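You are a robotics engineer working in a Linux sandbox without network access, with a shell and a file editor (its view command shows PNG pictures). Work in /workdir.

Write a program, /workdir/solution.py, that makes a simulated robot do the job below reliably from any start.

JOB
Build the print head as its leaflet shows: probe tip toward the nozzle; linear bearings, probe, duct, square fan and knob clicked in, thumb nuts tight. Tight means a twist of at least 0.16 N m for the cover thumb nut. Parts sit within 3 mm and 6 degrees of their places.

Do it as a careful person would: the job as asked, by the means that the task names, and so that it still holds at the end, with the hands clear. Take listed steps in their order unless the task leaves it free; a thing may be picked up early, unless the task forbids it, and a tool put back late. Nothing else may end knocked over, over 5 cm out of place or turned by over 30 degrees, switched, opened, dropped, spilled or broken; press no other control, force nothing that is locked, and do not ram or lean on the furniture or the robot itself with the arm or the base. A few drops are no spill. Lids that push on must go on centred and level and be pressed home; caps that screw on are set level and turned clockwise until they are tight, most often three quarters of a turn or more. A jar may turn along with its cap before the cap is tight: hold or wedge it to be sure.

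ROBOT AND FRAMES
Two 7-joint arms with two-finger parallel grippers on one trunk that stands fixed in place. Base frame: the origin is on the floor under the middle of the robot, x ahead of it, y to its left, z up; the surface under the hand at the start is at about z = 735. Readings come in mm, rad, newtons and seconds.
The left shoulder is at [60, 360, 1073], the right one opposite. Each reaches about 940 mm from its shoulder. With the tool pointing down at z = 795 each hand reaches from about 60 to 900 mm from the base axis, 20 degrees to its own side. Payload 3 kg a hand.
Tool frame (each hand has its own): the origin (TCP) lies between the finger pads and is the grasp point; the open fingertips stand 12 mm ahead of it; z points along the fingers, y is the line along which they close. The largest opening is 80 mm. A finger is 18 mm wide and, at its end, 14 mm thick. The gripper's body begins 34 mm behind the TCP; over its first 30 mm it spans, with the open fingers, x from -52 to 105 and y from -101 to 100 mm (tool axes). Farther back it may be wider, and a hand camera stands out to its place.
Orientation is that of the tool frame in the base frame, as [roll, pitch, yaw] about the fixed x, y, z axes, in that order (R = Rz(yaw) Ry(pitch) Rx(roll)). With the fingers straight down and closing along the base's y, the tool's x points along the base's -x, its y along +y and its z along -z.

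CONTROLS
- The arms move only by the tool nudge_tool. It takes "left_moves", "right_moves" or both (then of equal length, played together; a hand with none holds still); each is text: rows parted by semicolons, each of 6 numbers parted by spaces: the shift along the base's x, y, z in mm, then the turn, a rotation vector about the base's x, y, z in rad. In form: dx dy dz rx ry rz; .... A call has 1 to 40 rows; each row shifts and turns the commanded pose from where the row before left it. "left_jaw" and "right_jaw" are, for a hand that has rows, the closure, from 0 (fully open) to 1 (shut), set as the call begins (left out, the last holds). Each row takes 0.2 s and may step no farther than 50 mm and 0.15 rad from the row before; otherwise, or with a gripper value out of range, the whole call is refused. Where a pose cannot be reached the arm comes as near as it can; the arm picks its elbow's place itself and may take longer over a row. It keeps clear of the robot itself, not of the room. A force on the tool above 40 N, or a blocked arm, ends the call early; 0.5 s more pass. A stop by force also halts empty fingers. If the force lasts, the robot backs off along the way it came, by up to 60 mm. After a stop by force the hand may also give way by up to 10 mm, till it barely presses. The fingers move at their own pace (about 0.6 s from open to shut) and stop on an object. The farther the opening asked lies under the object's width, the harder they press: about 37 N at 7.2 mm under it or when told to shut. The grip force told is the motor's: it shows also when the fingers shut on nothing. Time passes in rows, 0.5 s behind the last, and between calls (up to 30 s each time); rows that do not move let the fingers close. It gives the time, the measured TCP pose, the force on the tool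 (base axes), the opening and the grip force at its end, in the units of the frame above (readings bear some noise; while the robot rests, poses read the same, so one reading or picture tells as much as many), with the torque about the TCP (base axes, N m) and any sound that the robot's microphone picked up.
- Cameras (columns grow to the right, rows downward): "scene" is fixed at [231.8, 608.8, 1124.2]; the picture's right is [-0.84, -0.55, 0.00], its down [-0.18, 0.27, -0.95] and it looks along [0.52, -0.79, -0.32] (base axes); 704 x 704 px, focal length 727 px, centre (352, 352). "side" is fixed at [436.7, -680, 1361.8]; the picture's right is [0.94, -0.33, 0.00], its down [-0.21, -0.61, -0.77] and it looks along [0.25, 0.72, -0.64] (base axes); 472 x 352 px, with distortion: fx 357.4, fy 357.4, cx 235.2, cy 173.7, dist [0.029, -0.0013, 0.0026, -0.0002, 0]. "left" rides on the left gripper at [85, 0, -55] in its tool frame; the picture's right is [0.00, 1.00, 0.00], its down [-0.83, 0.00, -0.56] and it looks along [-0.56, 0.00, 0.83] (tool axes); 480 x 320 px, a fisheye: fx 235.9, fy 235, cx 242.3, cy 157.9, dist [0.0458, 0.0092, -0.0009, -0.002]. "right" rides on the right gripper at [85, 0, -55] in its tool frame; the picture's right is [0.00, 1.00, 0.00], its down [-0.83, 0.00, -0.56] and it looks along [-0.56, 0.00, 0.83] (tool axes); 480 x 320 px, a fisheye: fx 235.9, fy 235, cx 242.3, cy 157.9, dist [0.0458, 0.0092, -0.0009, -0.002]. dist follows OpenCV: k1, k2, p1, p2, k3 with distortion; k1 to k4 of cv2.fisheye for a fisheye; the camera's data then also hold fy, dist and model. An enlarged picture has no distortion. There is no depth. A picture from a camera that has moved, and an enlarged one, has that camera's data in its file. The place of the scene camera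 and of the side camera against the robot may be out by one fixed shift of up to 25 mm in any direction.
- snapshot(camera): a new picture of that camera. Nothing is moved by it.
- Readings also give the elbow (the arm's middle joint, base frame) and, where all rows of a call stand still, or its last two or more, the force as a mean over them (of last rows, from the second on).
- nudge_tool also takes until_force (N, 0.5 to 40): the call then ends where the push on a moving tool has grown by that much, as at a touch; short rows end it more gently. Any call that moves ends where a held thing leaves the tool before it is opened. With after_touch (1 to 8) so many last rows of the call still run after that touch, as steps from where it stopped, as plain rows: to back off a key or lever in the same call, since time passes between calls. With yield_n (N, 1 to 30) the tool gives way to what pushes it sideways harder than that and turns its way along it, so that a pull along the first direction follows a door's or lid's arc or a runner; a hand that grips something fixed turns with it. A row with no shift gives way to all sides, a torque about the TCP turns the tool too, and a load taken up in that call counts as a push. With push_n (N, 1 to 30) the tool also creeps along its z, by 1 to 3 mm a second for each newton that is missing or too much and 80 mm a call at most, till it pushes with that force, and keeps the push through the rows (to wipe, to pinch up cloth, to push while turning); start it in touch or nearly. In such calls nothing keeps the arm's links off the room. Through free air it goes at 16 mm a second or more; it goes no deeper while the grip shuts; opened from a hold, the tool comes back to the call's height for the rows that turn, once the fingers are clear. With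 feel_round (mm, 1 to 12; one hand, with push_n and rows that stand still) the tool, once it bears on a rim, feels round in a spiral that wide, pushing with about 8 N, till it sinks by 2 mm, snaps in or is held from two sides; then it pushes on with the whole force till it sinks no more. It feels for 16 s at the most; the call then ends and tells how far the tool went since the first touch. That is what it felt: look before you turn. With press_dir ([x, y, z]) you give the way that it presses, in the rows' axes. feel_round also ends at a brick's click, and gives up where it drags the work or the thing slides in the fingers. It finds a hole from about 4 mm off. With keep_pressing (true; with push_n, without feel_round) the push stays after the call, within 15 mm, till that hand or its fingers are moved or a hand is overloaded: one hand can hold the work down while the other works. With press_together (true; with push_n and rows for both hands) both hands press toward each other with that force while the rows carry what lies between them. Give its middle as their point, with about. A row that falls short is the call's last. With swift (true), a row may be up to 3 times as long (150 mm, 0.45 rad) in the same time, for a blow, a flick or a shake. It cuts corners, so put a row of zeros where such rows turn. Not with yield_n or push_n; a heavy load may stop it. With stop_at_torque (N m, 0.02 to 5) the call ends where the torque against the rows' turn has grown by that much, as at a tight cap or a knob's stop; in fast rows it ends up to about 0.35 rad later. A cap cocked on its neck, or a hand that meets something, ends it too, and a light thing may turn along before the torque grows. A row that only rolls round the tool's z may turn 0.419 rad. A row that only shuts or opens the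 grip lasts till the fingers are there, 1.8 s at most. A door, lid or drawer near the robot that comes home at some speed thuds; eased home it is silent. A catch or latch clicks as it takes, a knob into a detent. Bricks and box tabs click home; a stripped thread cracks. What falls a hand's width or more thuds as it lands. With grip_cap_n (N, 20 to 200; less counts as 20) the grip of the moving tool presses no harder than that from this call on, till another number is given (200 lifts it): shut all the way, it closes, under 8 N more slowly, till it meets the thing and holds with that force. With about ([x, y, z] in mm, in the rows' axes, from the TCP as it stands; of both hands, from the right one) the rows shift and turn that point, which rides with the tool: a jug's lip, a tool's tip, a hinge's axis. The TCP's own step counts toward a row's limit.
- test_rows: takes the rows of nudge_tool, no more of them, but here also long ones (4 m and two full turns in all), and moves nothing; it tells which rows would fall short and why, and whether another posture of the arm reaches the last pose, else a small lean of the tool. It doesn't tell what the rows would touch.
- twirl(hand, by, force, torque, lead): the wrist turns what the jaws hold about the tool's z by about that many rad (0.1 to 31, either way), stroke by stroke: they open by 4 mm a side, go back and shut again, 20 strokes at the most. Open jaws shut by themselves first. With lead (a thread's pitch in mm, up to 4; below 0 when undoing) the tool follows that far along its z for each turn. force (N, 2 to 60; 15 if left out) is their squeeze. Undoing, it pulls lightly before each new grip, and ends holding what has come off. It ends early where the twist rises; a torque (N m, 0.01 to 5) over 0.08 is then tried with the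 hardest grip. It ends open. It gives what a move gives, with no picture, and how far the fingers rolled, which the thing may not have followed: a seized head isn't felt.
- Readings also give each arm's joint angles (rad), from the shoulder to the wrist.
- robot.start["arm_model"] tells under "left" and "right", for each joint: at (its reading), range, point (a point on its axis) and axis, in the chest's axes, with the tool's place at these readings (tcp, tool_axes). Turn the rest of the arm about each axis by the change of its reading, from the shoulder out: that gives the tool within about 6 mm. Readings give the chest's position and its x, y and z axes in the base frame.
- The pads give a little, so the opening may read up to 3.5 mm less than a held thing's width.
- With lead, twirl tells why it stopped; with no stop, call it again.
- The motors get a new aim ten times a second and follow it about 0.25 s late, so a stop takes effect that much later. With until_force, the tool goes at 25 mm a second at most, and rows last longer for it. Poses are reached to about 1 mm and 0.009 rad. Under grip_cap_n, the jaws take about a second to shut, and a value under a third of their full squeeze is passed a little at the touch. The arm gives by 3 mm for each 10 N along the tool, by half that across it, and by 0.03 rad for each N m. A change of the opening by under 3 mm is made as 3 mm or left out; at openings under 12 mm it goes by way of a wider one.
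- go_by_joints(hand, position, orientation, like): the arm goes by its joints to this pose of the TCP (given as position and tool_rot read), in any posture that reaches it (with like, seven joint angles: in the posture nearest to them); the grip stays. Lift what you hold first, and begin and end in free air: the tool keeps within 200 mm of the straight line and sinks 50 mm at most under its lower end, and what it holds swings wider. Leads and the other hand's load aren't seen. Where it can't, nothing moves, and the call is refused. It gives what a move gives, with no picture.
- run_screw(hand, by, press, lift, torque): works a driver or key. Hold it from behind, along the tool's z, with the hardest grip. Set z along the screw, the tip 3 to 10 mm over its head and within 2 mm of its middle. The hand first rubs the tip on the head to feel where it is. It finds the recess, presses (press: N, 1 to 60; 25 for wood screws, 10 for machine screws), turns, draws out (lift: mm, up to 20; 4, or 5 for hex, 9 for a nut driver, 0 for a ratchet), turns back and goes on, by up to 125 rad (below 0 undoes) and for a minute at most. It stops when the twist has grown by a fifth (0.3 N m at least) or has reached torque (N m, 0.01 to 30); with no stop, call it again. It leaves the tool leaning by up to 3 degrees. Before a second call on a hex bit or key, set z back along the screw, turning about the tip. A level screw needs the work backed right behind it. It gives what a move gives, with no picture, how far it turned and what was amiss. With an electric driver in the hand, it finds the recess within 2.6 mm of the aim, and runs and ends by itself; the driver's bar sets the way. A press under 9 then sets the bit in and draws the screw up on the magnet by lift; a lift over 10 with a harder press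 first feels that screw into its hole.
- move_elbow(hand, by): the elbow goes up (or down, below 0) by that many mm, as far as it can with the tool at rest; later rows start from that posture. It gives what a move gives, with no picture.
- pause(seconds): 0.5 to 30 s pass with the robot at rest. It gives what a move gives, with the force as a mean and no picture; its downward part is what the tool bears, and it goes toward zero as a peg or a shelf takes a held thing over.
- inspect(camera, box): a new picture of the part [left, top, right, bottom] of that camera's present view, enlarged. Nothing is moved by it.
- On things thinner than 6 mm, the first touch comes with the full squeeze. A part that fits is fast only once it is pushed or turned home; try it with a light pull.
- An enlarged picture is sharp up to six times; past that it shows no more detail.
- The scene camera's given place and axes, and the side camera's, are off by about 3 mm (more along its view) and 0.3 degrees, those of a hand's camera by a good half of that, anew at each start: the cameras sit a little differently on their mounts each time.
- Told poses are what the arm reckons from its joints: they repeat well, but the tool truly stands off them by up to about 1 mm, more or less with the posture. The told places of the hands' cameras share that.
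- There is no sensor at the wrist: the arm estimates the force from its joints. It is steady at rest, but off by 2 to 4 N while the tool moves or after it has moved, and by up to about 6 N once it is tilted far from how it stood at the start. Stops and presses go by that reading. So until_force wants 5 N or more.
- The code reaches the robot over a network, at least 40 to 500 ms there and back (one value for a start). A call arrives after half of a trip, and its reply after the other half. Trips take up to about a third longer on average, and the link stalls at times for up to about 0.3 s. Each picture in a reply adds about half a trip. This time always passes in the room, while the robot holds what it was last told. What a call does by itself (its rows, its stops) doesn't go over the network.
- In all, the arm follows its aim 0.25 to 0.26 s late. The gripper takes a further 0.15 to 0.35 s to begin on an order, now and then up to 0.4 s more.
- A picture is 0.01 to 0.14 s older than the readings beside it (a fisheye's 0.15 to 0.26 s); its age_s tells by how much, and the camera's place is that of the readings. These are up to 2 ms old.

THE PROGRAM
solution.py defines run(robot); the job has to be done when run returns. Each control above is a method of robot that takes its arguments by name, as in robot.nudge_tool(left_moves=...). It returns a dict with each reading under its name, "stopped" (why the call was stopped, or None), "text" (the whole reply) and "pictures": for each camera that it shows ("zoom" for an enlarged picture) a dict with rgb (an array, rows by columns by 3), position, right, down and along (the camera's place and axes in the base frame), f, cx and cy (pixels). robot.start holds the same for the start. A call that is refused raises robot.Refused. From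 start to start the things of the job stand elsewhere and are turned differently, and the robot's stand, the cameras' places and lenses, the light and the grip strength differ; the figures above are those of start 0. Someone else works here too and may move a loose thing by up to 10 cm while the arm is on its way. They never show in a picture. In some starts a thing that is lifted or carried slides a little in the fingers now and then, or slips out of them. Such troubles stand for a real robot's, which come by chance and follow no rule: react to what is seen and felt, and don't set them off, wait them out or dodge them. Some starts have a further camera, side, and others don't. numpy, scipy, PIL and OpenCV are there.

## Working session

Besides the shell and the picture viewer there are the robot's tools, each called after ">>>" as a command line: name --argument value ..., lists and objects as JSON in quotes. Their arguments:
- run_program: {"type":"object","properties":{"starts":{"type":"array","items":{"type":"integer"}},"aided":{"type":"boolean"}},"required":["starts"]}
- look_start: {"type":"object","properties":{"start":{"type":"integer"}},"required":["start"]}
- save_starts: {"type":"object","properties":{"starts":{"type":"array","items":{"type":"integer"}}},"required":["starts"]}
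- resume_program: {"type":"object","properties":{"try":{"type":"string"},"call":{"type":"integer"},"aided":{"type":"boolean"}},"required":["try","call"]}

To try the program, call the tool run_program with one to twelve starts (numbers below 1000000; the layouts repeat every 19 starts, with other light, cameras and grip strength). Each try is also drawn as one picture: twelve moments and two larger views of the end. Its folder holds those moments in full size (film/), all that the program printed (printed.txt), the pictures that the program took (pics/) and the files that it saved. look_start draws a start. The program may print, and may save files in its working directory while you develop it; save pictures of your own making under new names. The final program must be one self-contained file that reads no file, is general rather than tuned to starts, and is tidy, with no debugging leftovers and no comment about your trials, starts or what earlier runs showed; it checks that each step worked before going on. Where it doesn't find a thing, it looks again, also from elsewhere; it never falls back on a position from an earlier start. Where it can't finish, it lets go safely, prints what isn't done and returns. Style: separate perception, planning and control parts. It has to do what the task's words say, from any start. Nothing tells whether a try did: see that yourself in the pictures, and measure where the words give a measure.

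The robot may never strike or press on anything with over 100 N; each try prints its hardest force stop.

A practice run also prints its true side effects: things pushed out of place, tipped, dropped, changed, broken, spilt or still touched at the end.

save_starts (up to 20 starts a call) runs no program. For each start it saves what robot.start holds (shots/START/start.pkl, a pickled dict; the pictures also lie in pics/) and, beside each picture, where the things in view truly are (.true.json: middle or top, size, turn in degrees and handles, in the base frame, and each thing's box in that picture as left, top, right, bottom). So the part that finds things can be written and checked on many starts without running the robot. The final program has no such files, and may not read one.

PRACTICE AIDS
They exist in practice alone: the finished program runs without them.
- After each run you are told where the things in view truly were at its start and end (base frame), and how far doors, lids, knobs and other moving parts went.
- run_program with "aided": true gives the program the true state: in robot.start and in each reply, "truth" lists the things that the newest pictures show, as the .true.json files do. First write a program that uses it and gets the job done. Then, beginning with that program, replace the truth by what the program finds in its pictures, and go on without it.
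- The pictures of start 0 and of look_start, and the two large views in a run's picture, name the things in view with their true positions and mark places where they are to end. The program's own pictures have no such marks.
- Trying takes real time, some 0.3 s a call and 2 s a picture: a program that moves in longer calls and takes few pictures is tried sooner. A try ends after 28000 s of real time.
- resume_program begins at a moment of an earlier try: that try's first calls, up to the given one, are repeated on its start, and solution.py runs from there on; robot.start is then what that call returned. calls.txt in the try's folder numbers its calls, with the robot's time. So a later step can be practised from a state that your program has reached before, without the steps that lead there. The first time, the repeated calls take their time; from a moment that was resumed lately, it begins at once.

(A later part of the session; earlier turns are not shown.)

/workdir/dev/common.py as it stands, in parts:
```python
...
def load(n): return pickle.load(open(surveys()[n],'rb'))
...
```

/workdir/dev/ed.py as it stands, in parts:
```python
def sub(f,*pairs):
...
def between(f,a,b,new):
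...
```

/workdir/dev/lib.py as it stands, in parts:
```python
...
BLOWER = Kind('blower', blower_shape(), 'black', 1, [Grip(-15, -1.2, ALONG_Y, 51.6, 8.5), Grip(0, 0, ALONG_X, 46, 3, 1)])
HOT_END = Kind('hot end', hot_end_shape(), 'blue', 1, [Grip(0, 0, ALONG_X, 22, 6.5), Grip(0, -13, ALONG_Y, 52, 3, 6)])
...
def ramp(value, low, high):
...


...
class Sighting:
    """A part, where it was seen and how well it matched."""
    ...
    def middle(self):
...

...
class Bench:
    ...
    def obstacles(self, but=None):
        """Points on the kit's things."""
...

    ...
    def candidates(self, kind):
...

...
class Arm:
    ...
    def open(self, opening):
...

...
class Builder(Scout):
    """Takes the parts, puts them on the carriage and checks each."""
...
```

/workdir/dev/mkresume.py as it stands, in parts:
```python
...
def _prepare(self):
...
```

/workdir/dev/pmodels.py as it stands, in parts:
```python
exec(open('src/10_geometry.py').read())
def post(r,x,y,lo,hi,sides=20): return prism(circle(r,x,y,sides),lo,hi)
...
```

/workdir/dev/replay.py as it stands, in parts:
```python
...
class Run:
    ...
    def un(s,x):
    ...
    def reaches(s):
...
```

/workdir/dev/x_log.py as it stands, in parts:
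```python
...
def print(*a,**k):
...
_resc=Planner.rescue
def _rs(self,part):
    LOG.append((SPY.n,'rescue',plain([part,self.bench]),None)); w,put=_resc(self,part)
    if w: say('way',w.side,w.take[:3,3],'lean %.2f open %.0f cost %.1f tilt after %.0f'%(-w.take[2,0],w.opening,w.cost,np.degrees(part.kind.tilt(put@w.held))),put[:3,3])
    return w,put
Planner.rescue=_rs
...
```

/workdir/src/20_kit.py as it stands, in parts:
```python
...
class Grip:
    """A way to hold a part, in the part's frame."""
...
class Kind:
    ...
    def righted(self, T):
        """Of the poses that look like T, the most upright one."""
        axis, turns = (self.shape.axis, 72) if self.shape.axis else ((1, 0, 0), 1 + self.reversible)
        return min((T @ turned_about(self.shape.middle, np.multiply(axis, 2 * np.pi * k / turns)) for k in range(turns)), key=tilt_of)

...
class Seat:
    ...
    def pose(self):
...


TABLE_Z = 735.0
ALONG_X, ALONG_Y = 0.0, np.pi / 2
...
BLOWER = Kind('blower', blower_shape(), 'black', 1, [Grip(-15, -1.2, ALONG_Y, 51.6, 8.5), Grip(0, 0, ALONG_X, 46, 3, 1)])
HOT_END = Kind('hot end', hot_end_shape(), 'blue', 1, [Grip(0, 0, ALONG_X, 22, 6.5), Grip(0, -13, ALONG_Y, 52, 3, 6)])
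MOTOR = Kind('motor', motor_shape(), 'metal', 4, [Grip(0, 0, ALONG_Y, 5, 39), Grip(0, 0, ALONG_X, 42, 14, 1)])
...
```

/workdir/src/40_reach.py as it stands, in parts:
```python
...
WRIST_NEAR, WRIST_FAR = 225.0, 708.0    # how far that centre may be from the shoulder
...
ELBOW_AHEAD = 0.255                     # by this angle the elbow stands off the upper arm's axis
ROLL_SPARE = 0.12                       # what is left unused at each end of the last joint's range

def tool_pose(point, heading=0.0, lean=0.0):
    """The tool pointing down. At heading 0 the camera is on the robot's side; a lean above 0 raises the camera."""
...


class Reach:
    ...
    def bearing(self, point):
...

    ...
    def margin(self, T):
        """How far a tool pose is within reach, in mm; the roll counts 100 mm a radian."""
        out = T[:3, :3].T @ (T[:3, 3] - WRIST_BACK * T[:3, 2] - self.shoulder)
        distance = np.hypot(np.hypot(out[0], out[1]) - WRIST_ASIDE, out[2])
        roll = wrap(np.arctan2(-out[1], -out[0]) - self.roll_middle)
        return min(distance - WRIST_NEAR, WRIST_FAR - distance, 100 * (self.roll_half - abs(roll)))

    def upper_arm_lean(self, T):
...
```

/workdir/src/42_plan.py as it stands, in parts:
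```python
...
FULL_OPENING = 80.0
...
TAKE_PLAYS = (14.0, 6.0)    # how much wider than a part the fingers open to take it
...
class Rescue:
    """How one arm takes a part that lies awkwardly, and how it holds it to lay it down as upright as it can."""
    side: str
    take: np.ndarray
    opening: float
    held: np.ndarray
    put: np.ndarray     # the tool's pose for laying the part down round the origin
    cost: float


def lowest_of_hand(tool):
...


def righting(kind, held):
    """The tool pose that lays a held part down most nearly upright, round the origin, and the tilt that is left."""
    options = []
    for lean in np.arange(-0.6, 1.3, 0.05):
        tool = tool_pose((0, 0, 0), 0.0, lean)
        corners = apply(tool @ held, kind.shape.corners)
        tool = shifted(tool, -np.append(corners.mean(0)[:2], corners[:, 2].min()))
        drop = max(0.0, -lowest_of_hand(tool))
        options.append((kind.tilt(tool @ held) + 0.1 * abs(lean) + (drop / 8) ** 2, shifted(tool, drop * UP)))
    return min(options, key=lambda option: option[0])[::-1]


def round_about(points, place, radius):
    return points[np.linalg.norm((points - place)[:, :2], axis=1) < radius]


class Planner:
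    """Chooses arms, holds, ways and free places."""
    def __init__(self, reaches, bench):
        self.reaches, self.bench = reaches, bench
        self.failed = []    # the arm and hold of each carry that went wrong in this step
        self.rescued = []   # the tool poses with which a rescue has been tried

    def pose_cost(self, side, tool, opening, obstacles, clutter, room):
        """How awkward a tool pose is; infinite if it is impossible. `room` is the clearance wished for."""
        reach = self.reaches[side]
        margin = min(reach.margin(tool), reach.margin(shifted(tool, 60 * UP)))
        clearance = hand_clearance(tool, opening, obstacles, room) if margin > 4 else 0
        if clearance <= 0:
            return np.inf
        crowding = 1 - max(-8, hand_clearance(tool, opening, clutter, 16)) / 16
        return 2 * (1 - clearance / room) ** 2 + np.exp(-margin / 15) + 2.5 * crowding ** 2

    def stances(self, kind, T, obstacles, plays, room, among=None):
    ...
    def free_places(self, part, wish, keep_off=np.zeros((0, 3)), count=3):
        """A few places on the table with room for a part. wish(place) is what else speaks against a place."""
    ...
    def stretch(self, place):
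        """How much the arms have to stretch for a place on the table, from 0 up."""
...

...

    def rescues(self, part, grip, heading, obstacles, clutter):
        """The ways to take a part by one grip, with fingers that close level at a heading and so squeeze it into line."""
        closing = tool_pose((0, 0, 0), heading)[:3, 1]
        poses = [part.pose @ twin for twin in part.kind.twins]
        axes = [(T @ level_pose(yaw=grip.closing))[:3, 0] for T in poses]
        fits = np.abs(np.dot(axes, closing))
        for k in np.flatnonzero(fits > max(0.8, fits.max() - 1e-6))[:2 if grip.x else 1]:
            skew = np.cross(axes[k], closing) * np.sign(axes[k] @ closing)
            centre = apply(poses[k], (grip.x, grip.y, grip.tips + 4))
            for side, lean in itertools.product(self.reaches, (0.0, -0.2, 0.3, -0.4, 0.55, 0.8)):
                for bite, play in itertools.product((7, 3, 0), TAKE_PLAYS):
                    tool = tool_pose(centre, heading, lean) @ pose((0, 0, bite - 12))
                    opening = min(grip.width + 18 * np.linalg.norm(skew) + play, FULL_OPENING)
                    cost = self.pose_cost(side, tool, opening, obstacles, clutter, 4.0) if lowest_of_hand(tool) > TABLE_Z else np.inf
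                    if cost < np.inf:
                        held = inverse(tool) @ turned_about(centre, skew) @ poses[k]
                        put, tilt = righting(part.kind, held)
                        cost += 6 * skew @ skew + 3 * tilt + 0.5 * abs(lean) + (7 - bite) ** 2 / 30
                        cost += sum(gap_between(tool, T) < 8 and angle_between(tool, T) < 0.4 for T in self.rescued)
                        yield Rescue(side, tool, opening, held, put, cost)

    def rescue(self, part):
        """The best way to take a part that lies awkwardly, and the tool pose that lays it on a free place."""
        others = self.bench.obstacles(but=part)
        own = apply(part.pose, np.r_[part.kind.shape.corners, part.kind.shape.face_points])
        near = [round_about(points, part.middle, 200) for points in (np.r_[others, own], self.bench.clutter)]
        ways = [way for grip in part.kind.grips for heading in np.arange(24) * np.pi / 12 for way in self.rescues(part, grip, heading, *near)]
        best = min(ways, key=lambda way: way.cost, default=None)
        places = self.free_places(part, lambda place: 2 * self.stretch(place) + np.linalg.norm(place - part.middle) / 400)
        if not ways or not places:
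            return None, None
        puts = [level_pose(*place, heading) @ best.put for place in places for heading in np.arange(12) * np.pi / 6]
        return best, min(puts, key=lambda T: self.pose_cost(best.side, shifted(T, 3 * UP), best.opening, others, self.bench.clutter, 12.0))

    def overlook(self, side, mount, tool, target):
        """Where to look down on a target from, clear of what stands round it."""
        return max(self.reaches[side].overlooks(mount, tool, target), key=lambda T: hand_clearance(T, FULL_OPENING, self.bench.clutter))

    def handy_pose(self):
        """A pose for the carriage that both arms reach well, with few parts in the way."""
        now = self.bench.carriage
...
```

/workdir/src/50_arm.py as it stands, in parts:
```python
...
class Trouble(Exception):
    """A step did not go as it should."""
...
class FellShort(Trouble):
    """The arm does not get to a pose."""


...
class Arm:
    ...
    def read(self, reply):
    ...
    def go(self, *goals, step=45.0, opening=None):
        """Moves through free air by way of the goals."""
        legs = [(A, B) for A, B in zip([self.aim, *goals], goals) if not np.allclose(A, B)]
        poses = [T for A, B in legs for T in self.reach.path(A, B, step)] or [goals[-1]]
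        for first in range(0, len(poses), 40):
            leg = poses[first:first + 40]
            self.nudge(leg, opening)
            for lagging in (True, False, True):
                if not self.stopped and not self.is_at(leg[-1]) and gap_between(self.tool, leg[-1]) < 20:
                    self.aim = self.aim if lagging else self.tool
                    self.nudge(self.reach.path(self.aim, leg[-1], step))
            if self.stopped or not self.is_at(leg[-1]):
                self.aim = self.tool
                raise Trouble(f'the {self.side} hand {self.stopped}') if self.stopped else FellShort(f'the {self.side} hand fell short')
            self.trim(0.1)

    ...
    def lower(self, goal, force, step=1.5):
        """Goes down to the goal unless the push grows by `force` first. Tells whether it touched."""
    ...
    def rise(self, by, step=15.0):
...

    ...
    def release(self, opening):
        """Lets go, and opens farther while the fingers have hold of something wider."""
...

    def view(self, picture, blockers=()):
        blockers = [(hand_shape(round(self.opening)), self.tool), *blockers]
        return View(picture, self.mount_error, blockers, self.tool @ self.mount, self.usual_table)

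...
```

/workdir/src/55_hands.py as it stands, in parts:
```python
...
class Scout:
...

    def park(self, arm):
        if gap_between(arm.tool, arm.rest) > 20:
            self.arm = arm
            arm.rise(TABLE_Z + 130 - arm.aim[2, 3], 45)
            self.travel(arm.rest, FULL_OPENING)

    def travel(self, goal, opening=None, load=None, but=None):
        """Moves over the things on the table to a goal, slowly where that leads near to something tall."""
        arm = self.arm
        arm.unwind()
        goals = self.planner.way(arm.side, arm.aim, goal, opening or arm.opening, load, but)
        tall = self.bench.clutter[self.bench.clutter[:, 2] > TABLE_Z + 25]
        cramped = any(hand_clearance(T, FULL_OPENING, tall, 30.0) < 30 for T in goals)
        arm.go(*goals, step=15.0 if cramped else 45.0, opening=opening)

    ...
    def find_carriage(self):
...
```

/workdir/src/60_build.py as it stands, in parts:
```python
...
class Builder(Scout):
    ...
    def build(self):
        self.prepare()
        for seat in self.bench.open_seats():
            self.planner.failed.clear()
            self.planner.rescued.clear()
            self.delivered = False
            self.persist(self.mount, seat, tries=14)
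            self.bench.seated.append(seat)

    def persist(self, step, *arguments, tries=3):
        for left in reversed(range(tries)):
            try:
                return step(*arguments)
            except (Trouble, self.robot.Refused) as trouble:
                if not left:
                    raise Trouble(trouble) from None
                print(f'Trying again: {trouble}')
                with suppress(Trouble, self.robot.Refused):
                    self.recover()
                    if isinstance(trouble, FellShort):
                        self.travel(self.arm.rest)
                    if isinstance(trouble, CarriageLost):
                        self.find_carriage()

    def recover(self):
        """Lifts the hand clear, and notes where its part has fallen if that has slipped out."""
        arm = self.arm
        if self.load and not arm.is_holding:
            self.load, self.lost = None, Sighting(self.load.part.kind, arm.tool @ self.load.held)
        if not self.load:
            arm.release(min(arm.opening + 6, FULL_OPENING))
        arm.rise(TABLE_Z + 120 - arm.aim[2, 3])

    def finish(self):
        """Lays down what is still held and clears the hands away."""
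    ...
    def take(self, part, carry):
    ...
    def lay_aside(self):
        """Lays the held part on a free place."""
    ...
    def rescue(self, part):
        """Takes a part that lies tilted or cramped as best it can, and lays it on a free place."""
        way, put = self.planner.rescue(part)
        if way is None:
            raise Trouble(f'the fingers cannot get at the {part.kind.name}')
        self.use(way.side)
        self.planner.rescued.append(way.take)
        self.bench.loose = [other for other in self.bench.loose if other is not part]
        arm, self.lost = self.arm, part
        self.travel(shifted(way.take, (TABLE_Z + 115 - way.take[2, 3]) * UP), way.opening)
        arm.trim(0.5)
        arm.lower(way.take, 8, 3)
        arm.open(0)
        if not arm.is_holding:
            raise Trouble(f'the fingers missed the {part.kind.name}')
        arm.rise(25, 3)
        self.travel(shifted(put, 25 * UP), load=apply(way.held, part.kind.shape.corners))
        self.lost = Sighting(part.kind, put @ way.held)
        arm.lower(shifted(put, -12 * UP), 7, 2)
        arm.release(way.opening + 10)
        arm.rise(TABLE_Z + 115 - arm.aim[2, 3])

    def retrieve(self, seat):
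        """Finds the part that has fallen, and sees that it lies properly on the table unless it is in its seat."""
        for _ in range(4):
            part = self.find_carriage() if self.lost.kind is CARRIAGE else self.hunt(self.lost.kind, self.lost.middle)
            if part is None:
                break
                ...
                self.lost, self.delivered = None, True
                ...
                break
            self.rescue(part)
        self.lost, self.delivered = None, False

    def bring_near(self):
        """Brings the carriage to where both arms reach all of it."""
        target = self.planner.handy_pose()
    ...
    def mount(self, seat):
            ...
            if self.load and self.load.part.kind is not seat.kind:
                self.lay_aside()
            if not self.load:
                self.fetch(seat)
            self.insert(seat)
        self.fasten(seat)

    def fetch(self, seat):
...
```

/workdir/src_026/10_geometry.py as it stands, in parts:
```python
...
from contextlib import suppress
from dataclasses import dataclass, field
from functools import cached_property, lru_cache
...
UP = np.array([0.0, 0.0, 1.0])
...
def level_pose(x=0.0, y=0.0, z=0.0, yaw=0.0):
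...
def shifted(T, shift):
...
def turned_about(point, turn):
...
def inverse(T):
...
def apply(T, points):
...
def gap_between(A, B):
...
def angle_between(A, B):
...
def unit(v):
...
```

View /workdir/pics/a.png

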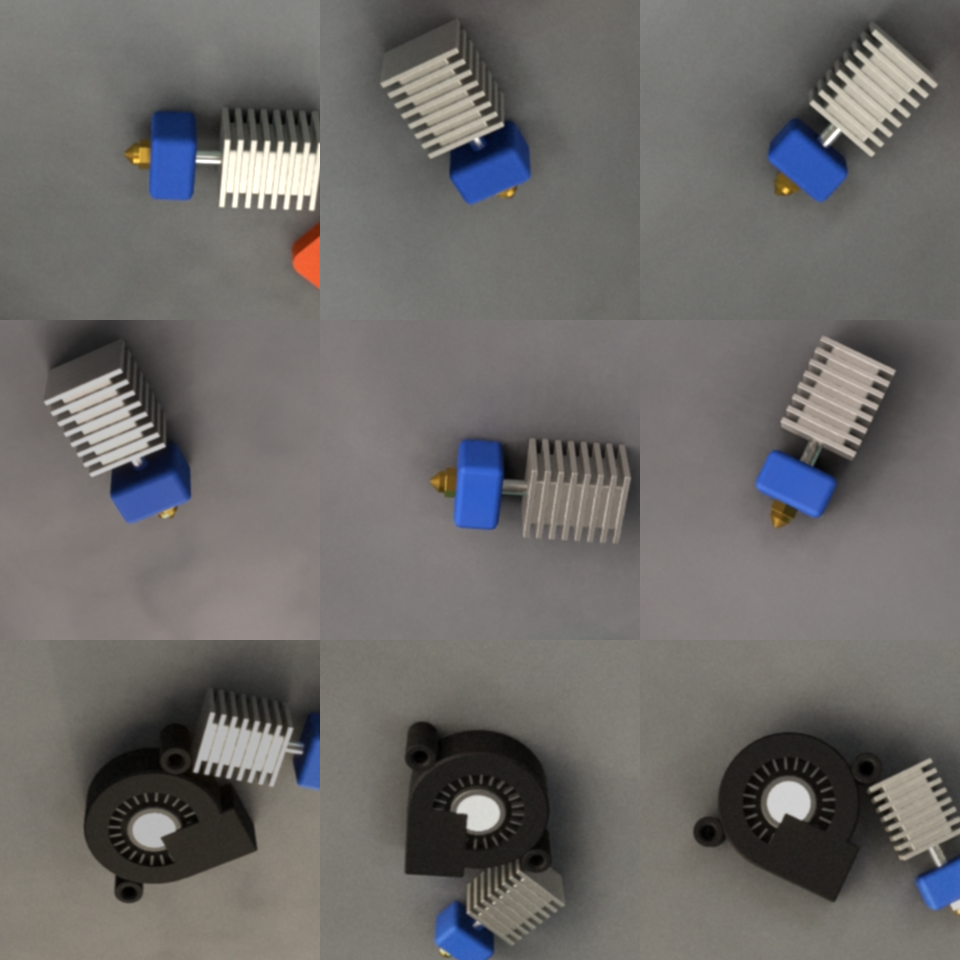

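```bash
cd /workdir/dev; cp -r ../src ../src_027; python3 - <<'E'
from ed import *
sub('src/20_kit.py',"else ((1, 0, 0), 1 + self.reversible)","else ((0, 1, 0), 1 + self.reversible)",
"Grip(0, -13, ALONG_Y, 52, 3, 6)])","Grip(0, -13, ALONG_Y, 52, 3, 6)], True)")
sub('src/40_reach.py',
"ROLL_SPARE = 0.12 ","""ACROSS = 1.15                           # how far an arm may point to the other arm's side
ROLL_SPARE = 0.12 """,
"""        return min(distance - WRIST_NEAR, WRIST_FAR - distance, 100 * (self.roll_half - abs(roll)))
""",'''        across = -np.sign(self.shoulder[1]) * self.bearing(T[:3, 3])
        return min(distance - WRIST_NEAR, WRIST_FAR - distance, 100 * (self.roll_half - abs(roll)), 400 * (ACROSS - across))

    def bends_back(self, T):
        """Whether the tool points so far outward that the wrist would have to bend over backward."""
        return T[2, 2] > -np.cos(0.5) and T[:2, 2] @ unit((T[:3, 3] - self.shoulder)[:2]) > 0.15
''')
sub('src/42_plan.py',
"""has been tried
""","""has been tried
        self.missed = []    # the arm and tool pose of each move that fell short
""",
"room) if margin > 4 else 0","room) if margin > 4 and not reach.bends_back(tool) else 0",
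"""        return 2 * (1 - clearance / room) ** 2 + np.exp(-margin / 15) + 2.5 * crowding ** 2
""","""        misses = sum(1 + (angle_between(tool, T) < 0.5) for arm, T in self.missed if arm == side and gap_between(tool, T) < 160)
        return 2 * (1 - clearance / room) ** 2 + np.exp(-margin / 15) + 2.5 * crowding ** 2 + misses
""")
between('src/42_plan.py','def righting(','def round_about','''def righting(kind, held):
    """The tool pose that lays a held part down most nearly upright, round the origin, and its cost.

    An overturned part takes two goes, of which the first has to get it onto its side.
    """
    options = []
    for lean in np.arange(-0.6, 1.6, 0.05):
        tool = tool_pose((0, 0, 0), 0.0, lean)
        corners = apply(tool @ held, kind.shape.corners)
        tool = shifted(tool, -np.append(corners.mean(0)[:2], corners[:, 2].min()))
        drop, tilt = max(0.0, 1 - lowest_of_hand(tool)), kind.tilt(tool @ held)
        falls_back = ramp(tilt, 0.4, 0.8) + 2 * ramp(tilt, 1.55, 1.85)
        options.append((2 * (tilt + falls_back) + 0.3 * abs(lean) + (drop / 6) ** 2, shifted(tool, drop * UP)))
    return min(options, key=lambda option: option[0])[::-1]


''')
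between('src/42_plan.py','    def rescues(','    def overlook(','''    def rescues(self, part, grip, heading, obstacles, clutter):
        """The ways to take a part by one grip, with fingers that close level at a heading and so squeeze it into line."""
        closing = tool_pose((0, 0, 0), heading)[:3, 1]
        poses = [part.pose @ twin for twin in part.kind.twins]
        axes = [(T @ level_pose(yaw=grip.closing))[:3, 0] for T in poses]
        fits = np.abs(np.dot(axes, closing))
        for k in np.flatnonzero(fits > max(0.8, fits.max() - 1e-6))[:2 if grip.x else 1]:
            skew = np.cross(axes[k], closing) * np.sign(axes[k] @ closing)
            centre = apply(poses[k], (grip.x, grip.y, grip.tips + 4))
            for lean, bite in itertools.product((0.0, -0.2, 0.3, -0.45, 0.55, 0.8), (7, 3, 0)):
                tool = tool_pose(centre, heading, lean) @ pose((0, 0, bite - 12))
                if lowest_of_hand(tool) < TABLE_Z:
                    continue
                openings = [min(grip.width + 18 * np.linalg.norm(skew) + play, FULL_OPENING) for play in TAKE_PLAYS]
                takes = [min((self.pose_cost(side, tool, opening, obstacles, clutter, 4.0), opening, side) for opening in openings)
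                         for side in self.reaches]
                if min(takes)[0] < np.inf:
                    held = inverse(tool) @ turned_about(centre, skew) @ poses[k]
                    put, extra = righting(part.kind, held)
                    extra += 6 * skew @ skew + 0.5 * abs(lean) + (7 - bite) ** 2 / 30
                    extra += sum(gap_between(tool, T) < 8 and angle_between(tool, T) < 0.4 for T in self.rescued)
                    yield from (Rescue(side, tool, opening, held, put, cost + extra) for cost, opening, side in takes if cost < np.inf)

    def rescue(self, part):
        """The best way to take a part that lies awkwardly and to lay it on a free place."""
        others = self.bench.obstacles(but=part)
        own = apply(part.pose, np.r_[part.kind.shape.corners, part.kind.shape.face_points])
        near = [round_about(points, part.middle, 200) for points in (np.r_[others, own], self.bench.clutter)]
        ways = [way for grip in part.kind.grips for heading in np.arange(24) * np.pi / 12 for way in self.rescues(part, grip, heading, *near)]
        places = self.free_places(part, lambda place: 2 * self.stretch(place) + np.linalg.norm(place - part.middle) / 400, count=5)
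        options = []
        for side in self.reaches:
            for way in sorted((way for way in ways if way.side == side), key=lambda way: way.cost)[:1]:
                for (rank, place), heading in itertools.product(enumerate(places), np.arange(16) * np.pi / 8):
                    put = level_pose(*place, heading) @ way.put
                    cost = self.pose_cost(side, shifted(put, 3 * UP), way.opening, others, self.bench.clutter, 12.0)
                    options.append(replace(way, put=put, cost=way.cost + cost + 0.3 * rank))
        return min((way for way in options if way.cost < np.inf), key=lambda way: way.cost, default=None)

''')
sub('src/42_plan.py',"    put: np.ndarray     # the tool's pose for laying the part down round the origin\n","    put: np.ndarray\n")
sub('src/10_geometry.py',"import dataclass, field","import dataclass, field, replace")
sub('src/50_arm.py',
'''    """The arm does not get to a pose."""
''','''    """An arm does not get to a pose."""

    def __init__(self, side, goal):
        super().__init__(f'the {side} hand fell short')
        self.side, self.goal = side, goal
''',
"FellShort(f'the {self.side} hand fell short')","FellShort(self.side, goals[-1])",
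'''    def view(self, picture''','''    def go_home(self):
        """Goes by the joints to the posture that the arm had at the start."""
        place, turn, joints = (list(self.robot.start[f'{self.side}_{name}']) for name in ('position', 'tool_rot', 'joint angles'))
        try:
            self.read(self.robot.go_by_joints(hand=self.side, position=place, orientation=turn, like=joints))
        except self.robot.Refused:
            self.read(self.robot.go_by_joints(hand=self.side, position=place, orientation=turn))

    def view(self, picture''')
between('src/55_hands.py','    def park(','    def travel(','''    def park(self, arm, opening=FULL_OPENING):
        if gap_between(arm.tool, arm.rest) > 20:
            self.arm = arm
            try:
                arm.rise(TABLE_Z + 130 - arm.aim[2, 3], 45)
                self.travel(arm.rest, opening)
            except FellShort:
                with suppress(FellShort):
                    arm.rise((arm.rest - arm.aim)[2, 3], 45)
                arm.go_home()
                self.travel(arm.rest, opening)

''')
sub('src/60_build.py',
"""                        self.travel(self.arm.rest)
""","""                        self.planner.missed.append((trouble.side, trouble.goal))
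                        self.park(self.arm, None)
""",
"""            arm.release(min(arm.opening + 6, FULL_OPENING))
        arm.rise(TABLE_Z + 120 - arm.aim[2, 3])
""","""            arm.release(min(arm.opening + 6, FULL_OPENING))
        with suppress(FellShort):
            arm.rise(TABLE_Z + 120 - arm.aim[2, 3])
""",
"""            self.planner.failed.clear()
            self.planner.rescued.clear()
""","""            self.planner = Planner(self.planner.reaches, self.bench)
""",
"way, put = self.planner.rescue(part)","way = self.planner.rescue(part)",
"self.travel(shifted(put, 25 * UP)","self.travel(shifted(way.put, 25 * UP)",
"Sighting(part.kind, put @ way.held)","Sighting(part.kind, way.put @ way.held)",
"""        arm.lower(shifted(put, -12 * UP), 7, 2)
        arm.release(way.opening + 10)
        arm.rise(TABLE_Z + 115 - arm.aim[2, 3])
""","""        arm.lower(shifted(way.put, -min(12, lowest_of_hand(way.put) - TABLE_Z) * UP), 7, 2)
        arm.release(way.opening + 10)
        arm.rise(max(TABLE_Z + 115 - arm.aim[2, 3], 50))
        arm.go(tool_pose(arm.aim[:3, 3], arm.heading))
""",
"""        self.lay_aside()
        raise Trouble(f"the {seat.kind.name} {'slid in the fingers' if load.slid else 'did not go in as it was held'}")
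""","""        self.lay_aside()
        if load.slid and len(self.planner.failed) < 2:
            raise Trouble(f'the {seat.kind.name} slid in the fingers')
        self.lost = self.bench.loose.pop()
        raise Trouble(f'the {seat.kind.name} did not go in as it was held')
""",
"""            self.rescue(part)
        self.lost, self.delivered = None, False
""","""            self.rescue(part)
        else:
            raise Trouble(f'the {self.lost.kind.name} does not lie upright yet')
        self.lost, self.delivered = None, False
""","""        for _ in range(4):
            part = self.find_carriage()""","""        for _ in range(3):
            part = self.find_carriage()""")
sub('dev/x_log.py',"w,put=_resc(self,part)","w=_resc(self,part); put=w and w.put","return w,put","return w",
"'lean %.2f open","'lean %.2f > %.2f open","(-w.take[2,0],w.opening","(np.arcsin(w.take[2,0]),np.arcsin(put[2,0]),w.opening")
E
cd ..; dev/build.sh dev/x_log.py; cd dev; sed -n 1,60p replay.py | cut -c1-200 | grep -n "def " ; cat mkresume.py | cut -c1-220; cat > t24.py <<'E'
from replay import *
import time
np.set_printoptions(precision=0,suppress=True)
r=Run('027_start46'); mounts=[e for e in r.log if e[1]=='mount']; seen=set()
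for e in mounts:
    seat,bench=r.un(e[2]); k=seat.kind
    if k in seen or k.shape.axis: continue
    seen.add(k); old=bench.candidates(k)[0]; bench.loose.remove(old); P=Planner(r.reaches(),bench)
    for turn in ((np.pi,0,0),(np.pi/2,0,0),(0,np.pi/2,0)):
        T=k.righted(level_pose(yaw=.4)@pose(turn=turn)); c=apply(T,k.shape.corners); T=shifted(T,np.r_[old.middle[:2]-c.mean(0)[:2],TABLE_Z-c[:,2].min()])
        if k.tilt(T)<.1 or (turn[1] and k.turns in (0,4)): continue
        t=time.time(); w=P.rescue(Sighting(k,T))
        print(k.name,np.degrees(turn),w and '%s %.2f>%.2f cost %.1f tilt %.0f drop %.0f'%(w.side[0],np.arcsin(w.take[2,0]),np.arcsin(w.put[2,0]),w.cost,np.degrees(k.tilt(w.put@w.held)),apply(w.put@w.held,k.shape.corners)[:,2].min()-TABLE_Z),'%.0fs'%(time.time()-t))
E
python3 t24.py
```

```text
4:    def __init__(s,name):
7:    def rgb(s,n):
11:    def un(s,x):
24:    def find(s,name,lo=0,hi=10**9): return [e for e in s.log if e[1]==name and lo<=e[0]<=hi]
25:    def get(s,name,n,k=0):
27:    def reaches(s):
30:def plan_map(bench,z=0.6):
# usage: mkresume.py RUN CALL -> dev/x_resume.py (state of the 'mount' record at that call)
import sys,pickle,base64,zlib
log=pickle.load(open('/workdir/runs/%s/log.pkl'%sys.argv[1],'rb')); e=[e for e in log if e[1]=='mount' and e[0]==int(sys.argv[2])][0]
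open('/workdir/dev/x_resume.py','w').write('''
import base64,zlib
_,_,(_seat,_b),_arms=pickle.loads(zlib.decompress(base64.b64decode(%r)))
_spy=Spy.__init__
def _si(s,r):
    _spy(s,r); s.start=dict(r.start); s.start['pictures']={k:s.snapshot(camera=k)['pictures'][k] for k in ('left','right')}
Spy.__init__=_si
def _prepare(self):
    b=self.bench; b.carriage=_b[1]; b.seated=[SEATS[i] for _,i in _b[2]]; b.loose=[Sighting(KIND[x[1]],*x[2:]) for x in _b[3]]; b.clutter,b.ground=_b[4:6]
    for s,a in self.arms.items(): a.mount_error,a.usual_table,a.aim,a.mount=_arms[s]
    self.arm=max(self.arms.values(),key=lambda a:gap_between(a.tool,a.rest)); self.surveys=1
Builder.prepare=_prepare
'''%base64.b64encode(zlib.compress(pickle.dumps(e))))
duct [180.   0.   0.] l -0.45>1.15 cost 6.0 tilt 88 drop 3 2s
duct [90.  0.  0.] l -0.20>0.90 cost 1.9 tilt 27 drop 1 1s
duct [ 0. 90.  0.] r 0.80>-0.50 cost 2.1 tilt 16 drop -0 1s
blower [180.   0.   0.] r -0.45>1.15 cost 6.6 tilt 88 drop 1 1s
blower [90.  0.  0.] r -0.45>0.90 cost 1.1 tilt 13 drop 0 1s
blower [ 0. 90.  0.] r 0.80>-0.60 cost 3.3 tilt 10 drop 1 1s
hot end [90.  0.  0.] r -0.45>0.95 cost 1.0 tilt 10 drop 1 1s
hot end [ 0. 90.  0.] l -0.45>0.90 cost 1.5 tilt 13 drop 1 1s
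motor [180.   0.   0.] l -0.45>1.10 cost 7.5 tilt 91 drop 5 2s
motor [90.  0.  0.] r -0.20>1.35 cost 4.0 tilt 1 drop 0 1s
extruder body [180.   0.   0.] l -0.45>1.55 cost 5.3 tilt 65 drop 0 2s
extruder body [90.  0.  0.] None 0s
extruder body [ 0. 90.  0.] l -0.45>0.95 cost 0.9 tilt 10 drop 0 1s
idler wheel [90.  0.  0.] l -0.45>0.85 cost 2.0 tilt 16 drop 1 1s
drive gear [90.  0.  0.] r -0.45>0.90 cost 2.1 tilt 13 drop 0 1s
cover [90.  0.  0.] None 0s
cover [ 0. 90.  0.] r -0.45>0.95 cost 1.0 tilt 10 drop 0 4s
thumb nut [180.   0.   0.] r -0.45>0.95 cost 9.9 tilt 100 drop 2 2s
thumb nut [90.  0.  0.] r -0.45>0.85 cost 1.9 tilt 16 drop 2 1s
knob [180.   0.   0.] r -0.45>1.00 cost 10.0 tilt 97 drop 3 0s
knob [90.  0.  0.] r 0.80>-0.50 cost 4.3 tilt 16 drop 2 0s
square fan [180.   0.   0.] r -0.45>1.10 cost 8.7 tilt 91 drop 2 1s
square fan [90.  0.  0.] r -0.20>0.95 cost 1.6 tilt 24 drop 2 1s
```

```bash
cd /workdir/dev; python3 - <<'E'
from ed import *
sub('src/42_plan.py',"2 * ramp(tilt, 1.55, 1.85)","2 * ramp(tilt, 1.5, 1.85)","(drop / 6) ** 2","(drop / 8) ** 2")
import pickle
s=pickle.load(open('../shots/12/start.pkl','rb'))
d={f'{a}_{b}':list(map(float,s[f'{a}_{b}'])) for a in('left','right') for b in('position','tool_rot','joint angles')}
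open('x_r2.py','w').write('''

def _prep2(self):
    _prepare(self); self.robot.start.update(%r); self.lost=Sighting(BLOWER,pose((545,-108,750)))
    self.arms['left'].aim=self.arms['left'].tool
Builder.prepare=_prep2
_m2=Builder.mount
def _mm(self,seat):
    if seat.kind is HOT_END: raise SystemError('enough')
    return _m2(self,seat)
Builder.mount=_mm
'''%d)
E
python3 mkresume.py 027_start12 221; cd ..; dev/build.sh dev/x_log.py dev/x_resume.py dev/x_r2.py; cd dev; python3 t24.py | grep 180
```

```text
duct [180.   0.   0.] l -0.45>1.20 cost 6.3 tilt 85 drop 6 2s
blower [180.   0.   0.] r -0.45>1.20 cost 6.7 tilt 85 drop 4 1s
motor [180.   0.   0.] l -0.45>1.15 cost 7.6 tilt 88 drop 8 2s
extruder body [180.   0.   0.] l -0.45>1.55 cost 5.3 tilt 65 drop 0 2s
thumb nut [180.   0.   0.] r -0.45>1.00 cost 9.8 tilt 97 drop 6 2s
knob [180.   0.   0.] r -0.45>1.05 cost 10.2 tilt 94 drop 7 0s
square fan [180.   0.   0.] r -0.45>1.15 cost 8.9 tilt 88 drop 6 1s
```

>>> resume_program --try "027_start12" --call 221

```text
start 12: the program ran to its end; ended at 3125 s after 630 calls; force stops 0; side effects: none; picture: runs/028_start12/film.png
truly, at the start (base frame, mm): head carriage middle [600.0, 11.0, 767.0], turned -91.0 degrees; extruder motor middle [736.0, 175.0, 763.0], turned 72.0 degrees; extruder body middle [617.0, 229.0, 744.0], turned 42.0 degrees; drive gear middle [481.0, 196.0, 742.0], turned 107.0 degrees; idler wheel middle [406.0, 39.0, 740.0], turned -50.0 degrees; extruder cover middle [453.0, 267.0, 738.0], turned 139.0 degrees; hot end middle [593.0, -157.0, 743.0], turned 134.0 degrees; round blower middle [571.0, -255.0, 742.0], turned 144.0 degrees; cover thumb nut middle [488.0, 48.0, 741.0], turned -114.0 degrees; cover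 thumb nut middle [468.0, 136.0, 741.0], turned 12.0 degrees; feed knob middle [561.0, 113.0, 740.0], turned 35.0 degrees; square fan middle [741.0, -46.0, 740.0], turned 173.0 degrees; air duct middle [531.0, -143.0, 746.0], turned -126.0 degrees; bed probe middle [435.0, -283.0, 741.0], turned 0.0 degrees; linear bearing middle [667.0, -160.0, 742.0], turned -144.0 degrees; linear bearing middle [652.0, -279.0, 742.0], turned -4.0 degrees
truly, at the end (base frame, mm): head carriage middle [606.0, 14.0, 767.0], turned -91.0 degrees; extruder motor middle [736.0, 175.0, 763.0], turned 72.0 degrees; extruder body middle [617.0, 229.0, 744.0], turned 42.0 degrees; drive gear middle [481.0, 196.0, 742.0], turned 107.0 degrees; idler wheel middle [406.0, 39.0, 740.0], turned -50.0 degrees; extruder cover middle [453.0, 267.0, 738.0], turned 139.0 degrees; hot end middle [593.0, -155.0, 743.0], turned 132.0 degrees; round blower middle [447.0, -38.0, 742.0], turned -18.0 degrees; cover thumb nut middle [488.0, 48.0, 741.0], turned -114.0 degrees; cover thumb nut middle [468.0, 136.0, 741.0], turned 12.0 degrees; feed knob middle [561.0, 113.0, 740.0], turned 35.0 degrees; square fan middle [741.0, -46.0, 740.0], turned 173.0 degrees; air duct middle [540.0, 3.0, 753.0], turned -92.0 degrees; bed probe middle [571.0, 66.0, 755.0], turned -91.0 degrees; linear bearing middle [670.0, 51.0, 748.0], turned 88.0 degrees; linear bearing middle [669.0, -9.0, 748.0], turned 89.0 degrees
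73 Trying again: the fingers missed the blower
111 Trying again: the fingers cannot get at the blower
148 Trying again: the fingers cannot get at the blower
193 Trying again: the fingers missed the blower
235 Trying again: the fingers cannot get at the blower
277 Trying again: the fingers missed the blower
319 Trying again: the fingers missed the blower
362 Trying again: the fingers missed the blower
410 Trying again: the fingers missed the blower
454 Trying again: the fingers missed the blower
496 Trying again: the fingers missed the blower
539 Trying again: the fingers missed the blower
583 Trying again: the fingers missed the blower
628 Gave up: the fingers cannot get at the blower
630 Not mounted: blower, hot end, motor, extruder body, idler wheel, drive gear, cover, thumb nut, thumb nut, knob, square fan
real 3198 cpu 1505
```

```bash
cd /workdir && wc -l src/*.py && ls dev
```

```text
   226 src/10_geometry.py
   252 src/20_kit.py
   303 src/30_view.py
   244 src/32_find.py
    74 src/34_bench.py
    94 src/40_reach.py
   294 src/42_plan.py
   171 src/50_arm.py
   162 src/55_hands.py
   459 src/60_build.py
  2279 total
base.py
build.sh
cl.py
common.py
ed.py
ends.py
f1.out
f1.py
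f2.py
f3.py
flips.py
lg.sh
lib.py
mkresume.py
mont.py
nuts.py
ortho.py
ov.py
pfit.py
pmodels.py
qs.py
replay.py
show.py
slides.py
t1.py
t10.py
t11.py
t12.py
t13.py
t14.py
t15.py
t16.py
t17.py
t18.py
t19.py
t2.py
t20.py
t21.py
t22.py
t23.py
t24.py
t3.py
t4.py
t5.py
t6.py
t7.py
t8.py
t9.py
x_log.py
x_move.py
x_nut.py
x_offprobe.py
x_r2.py
x_resume.py
x_survey.py
x_try1.py
```

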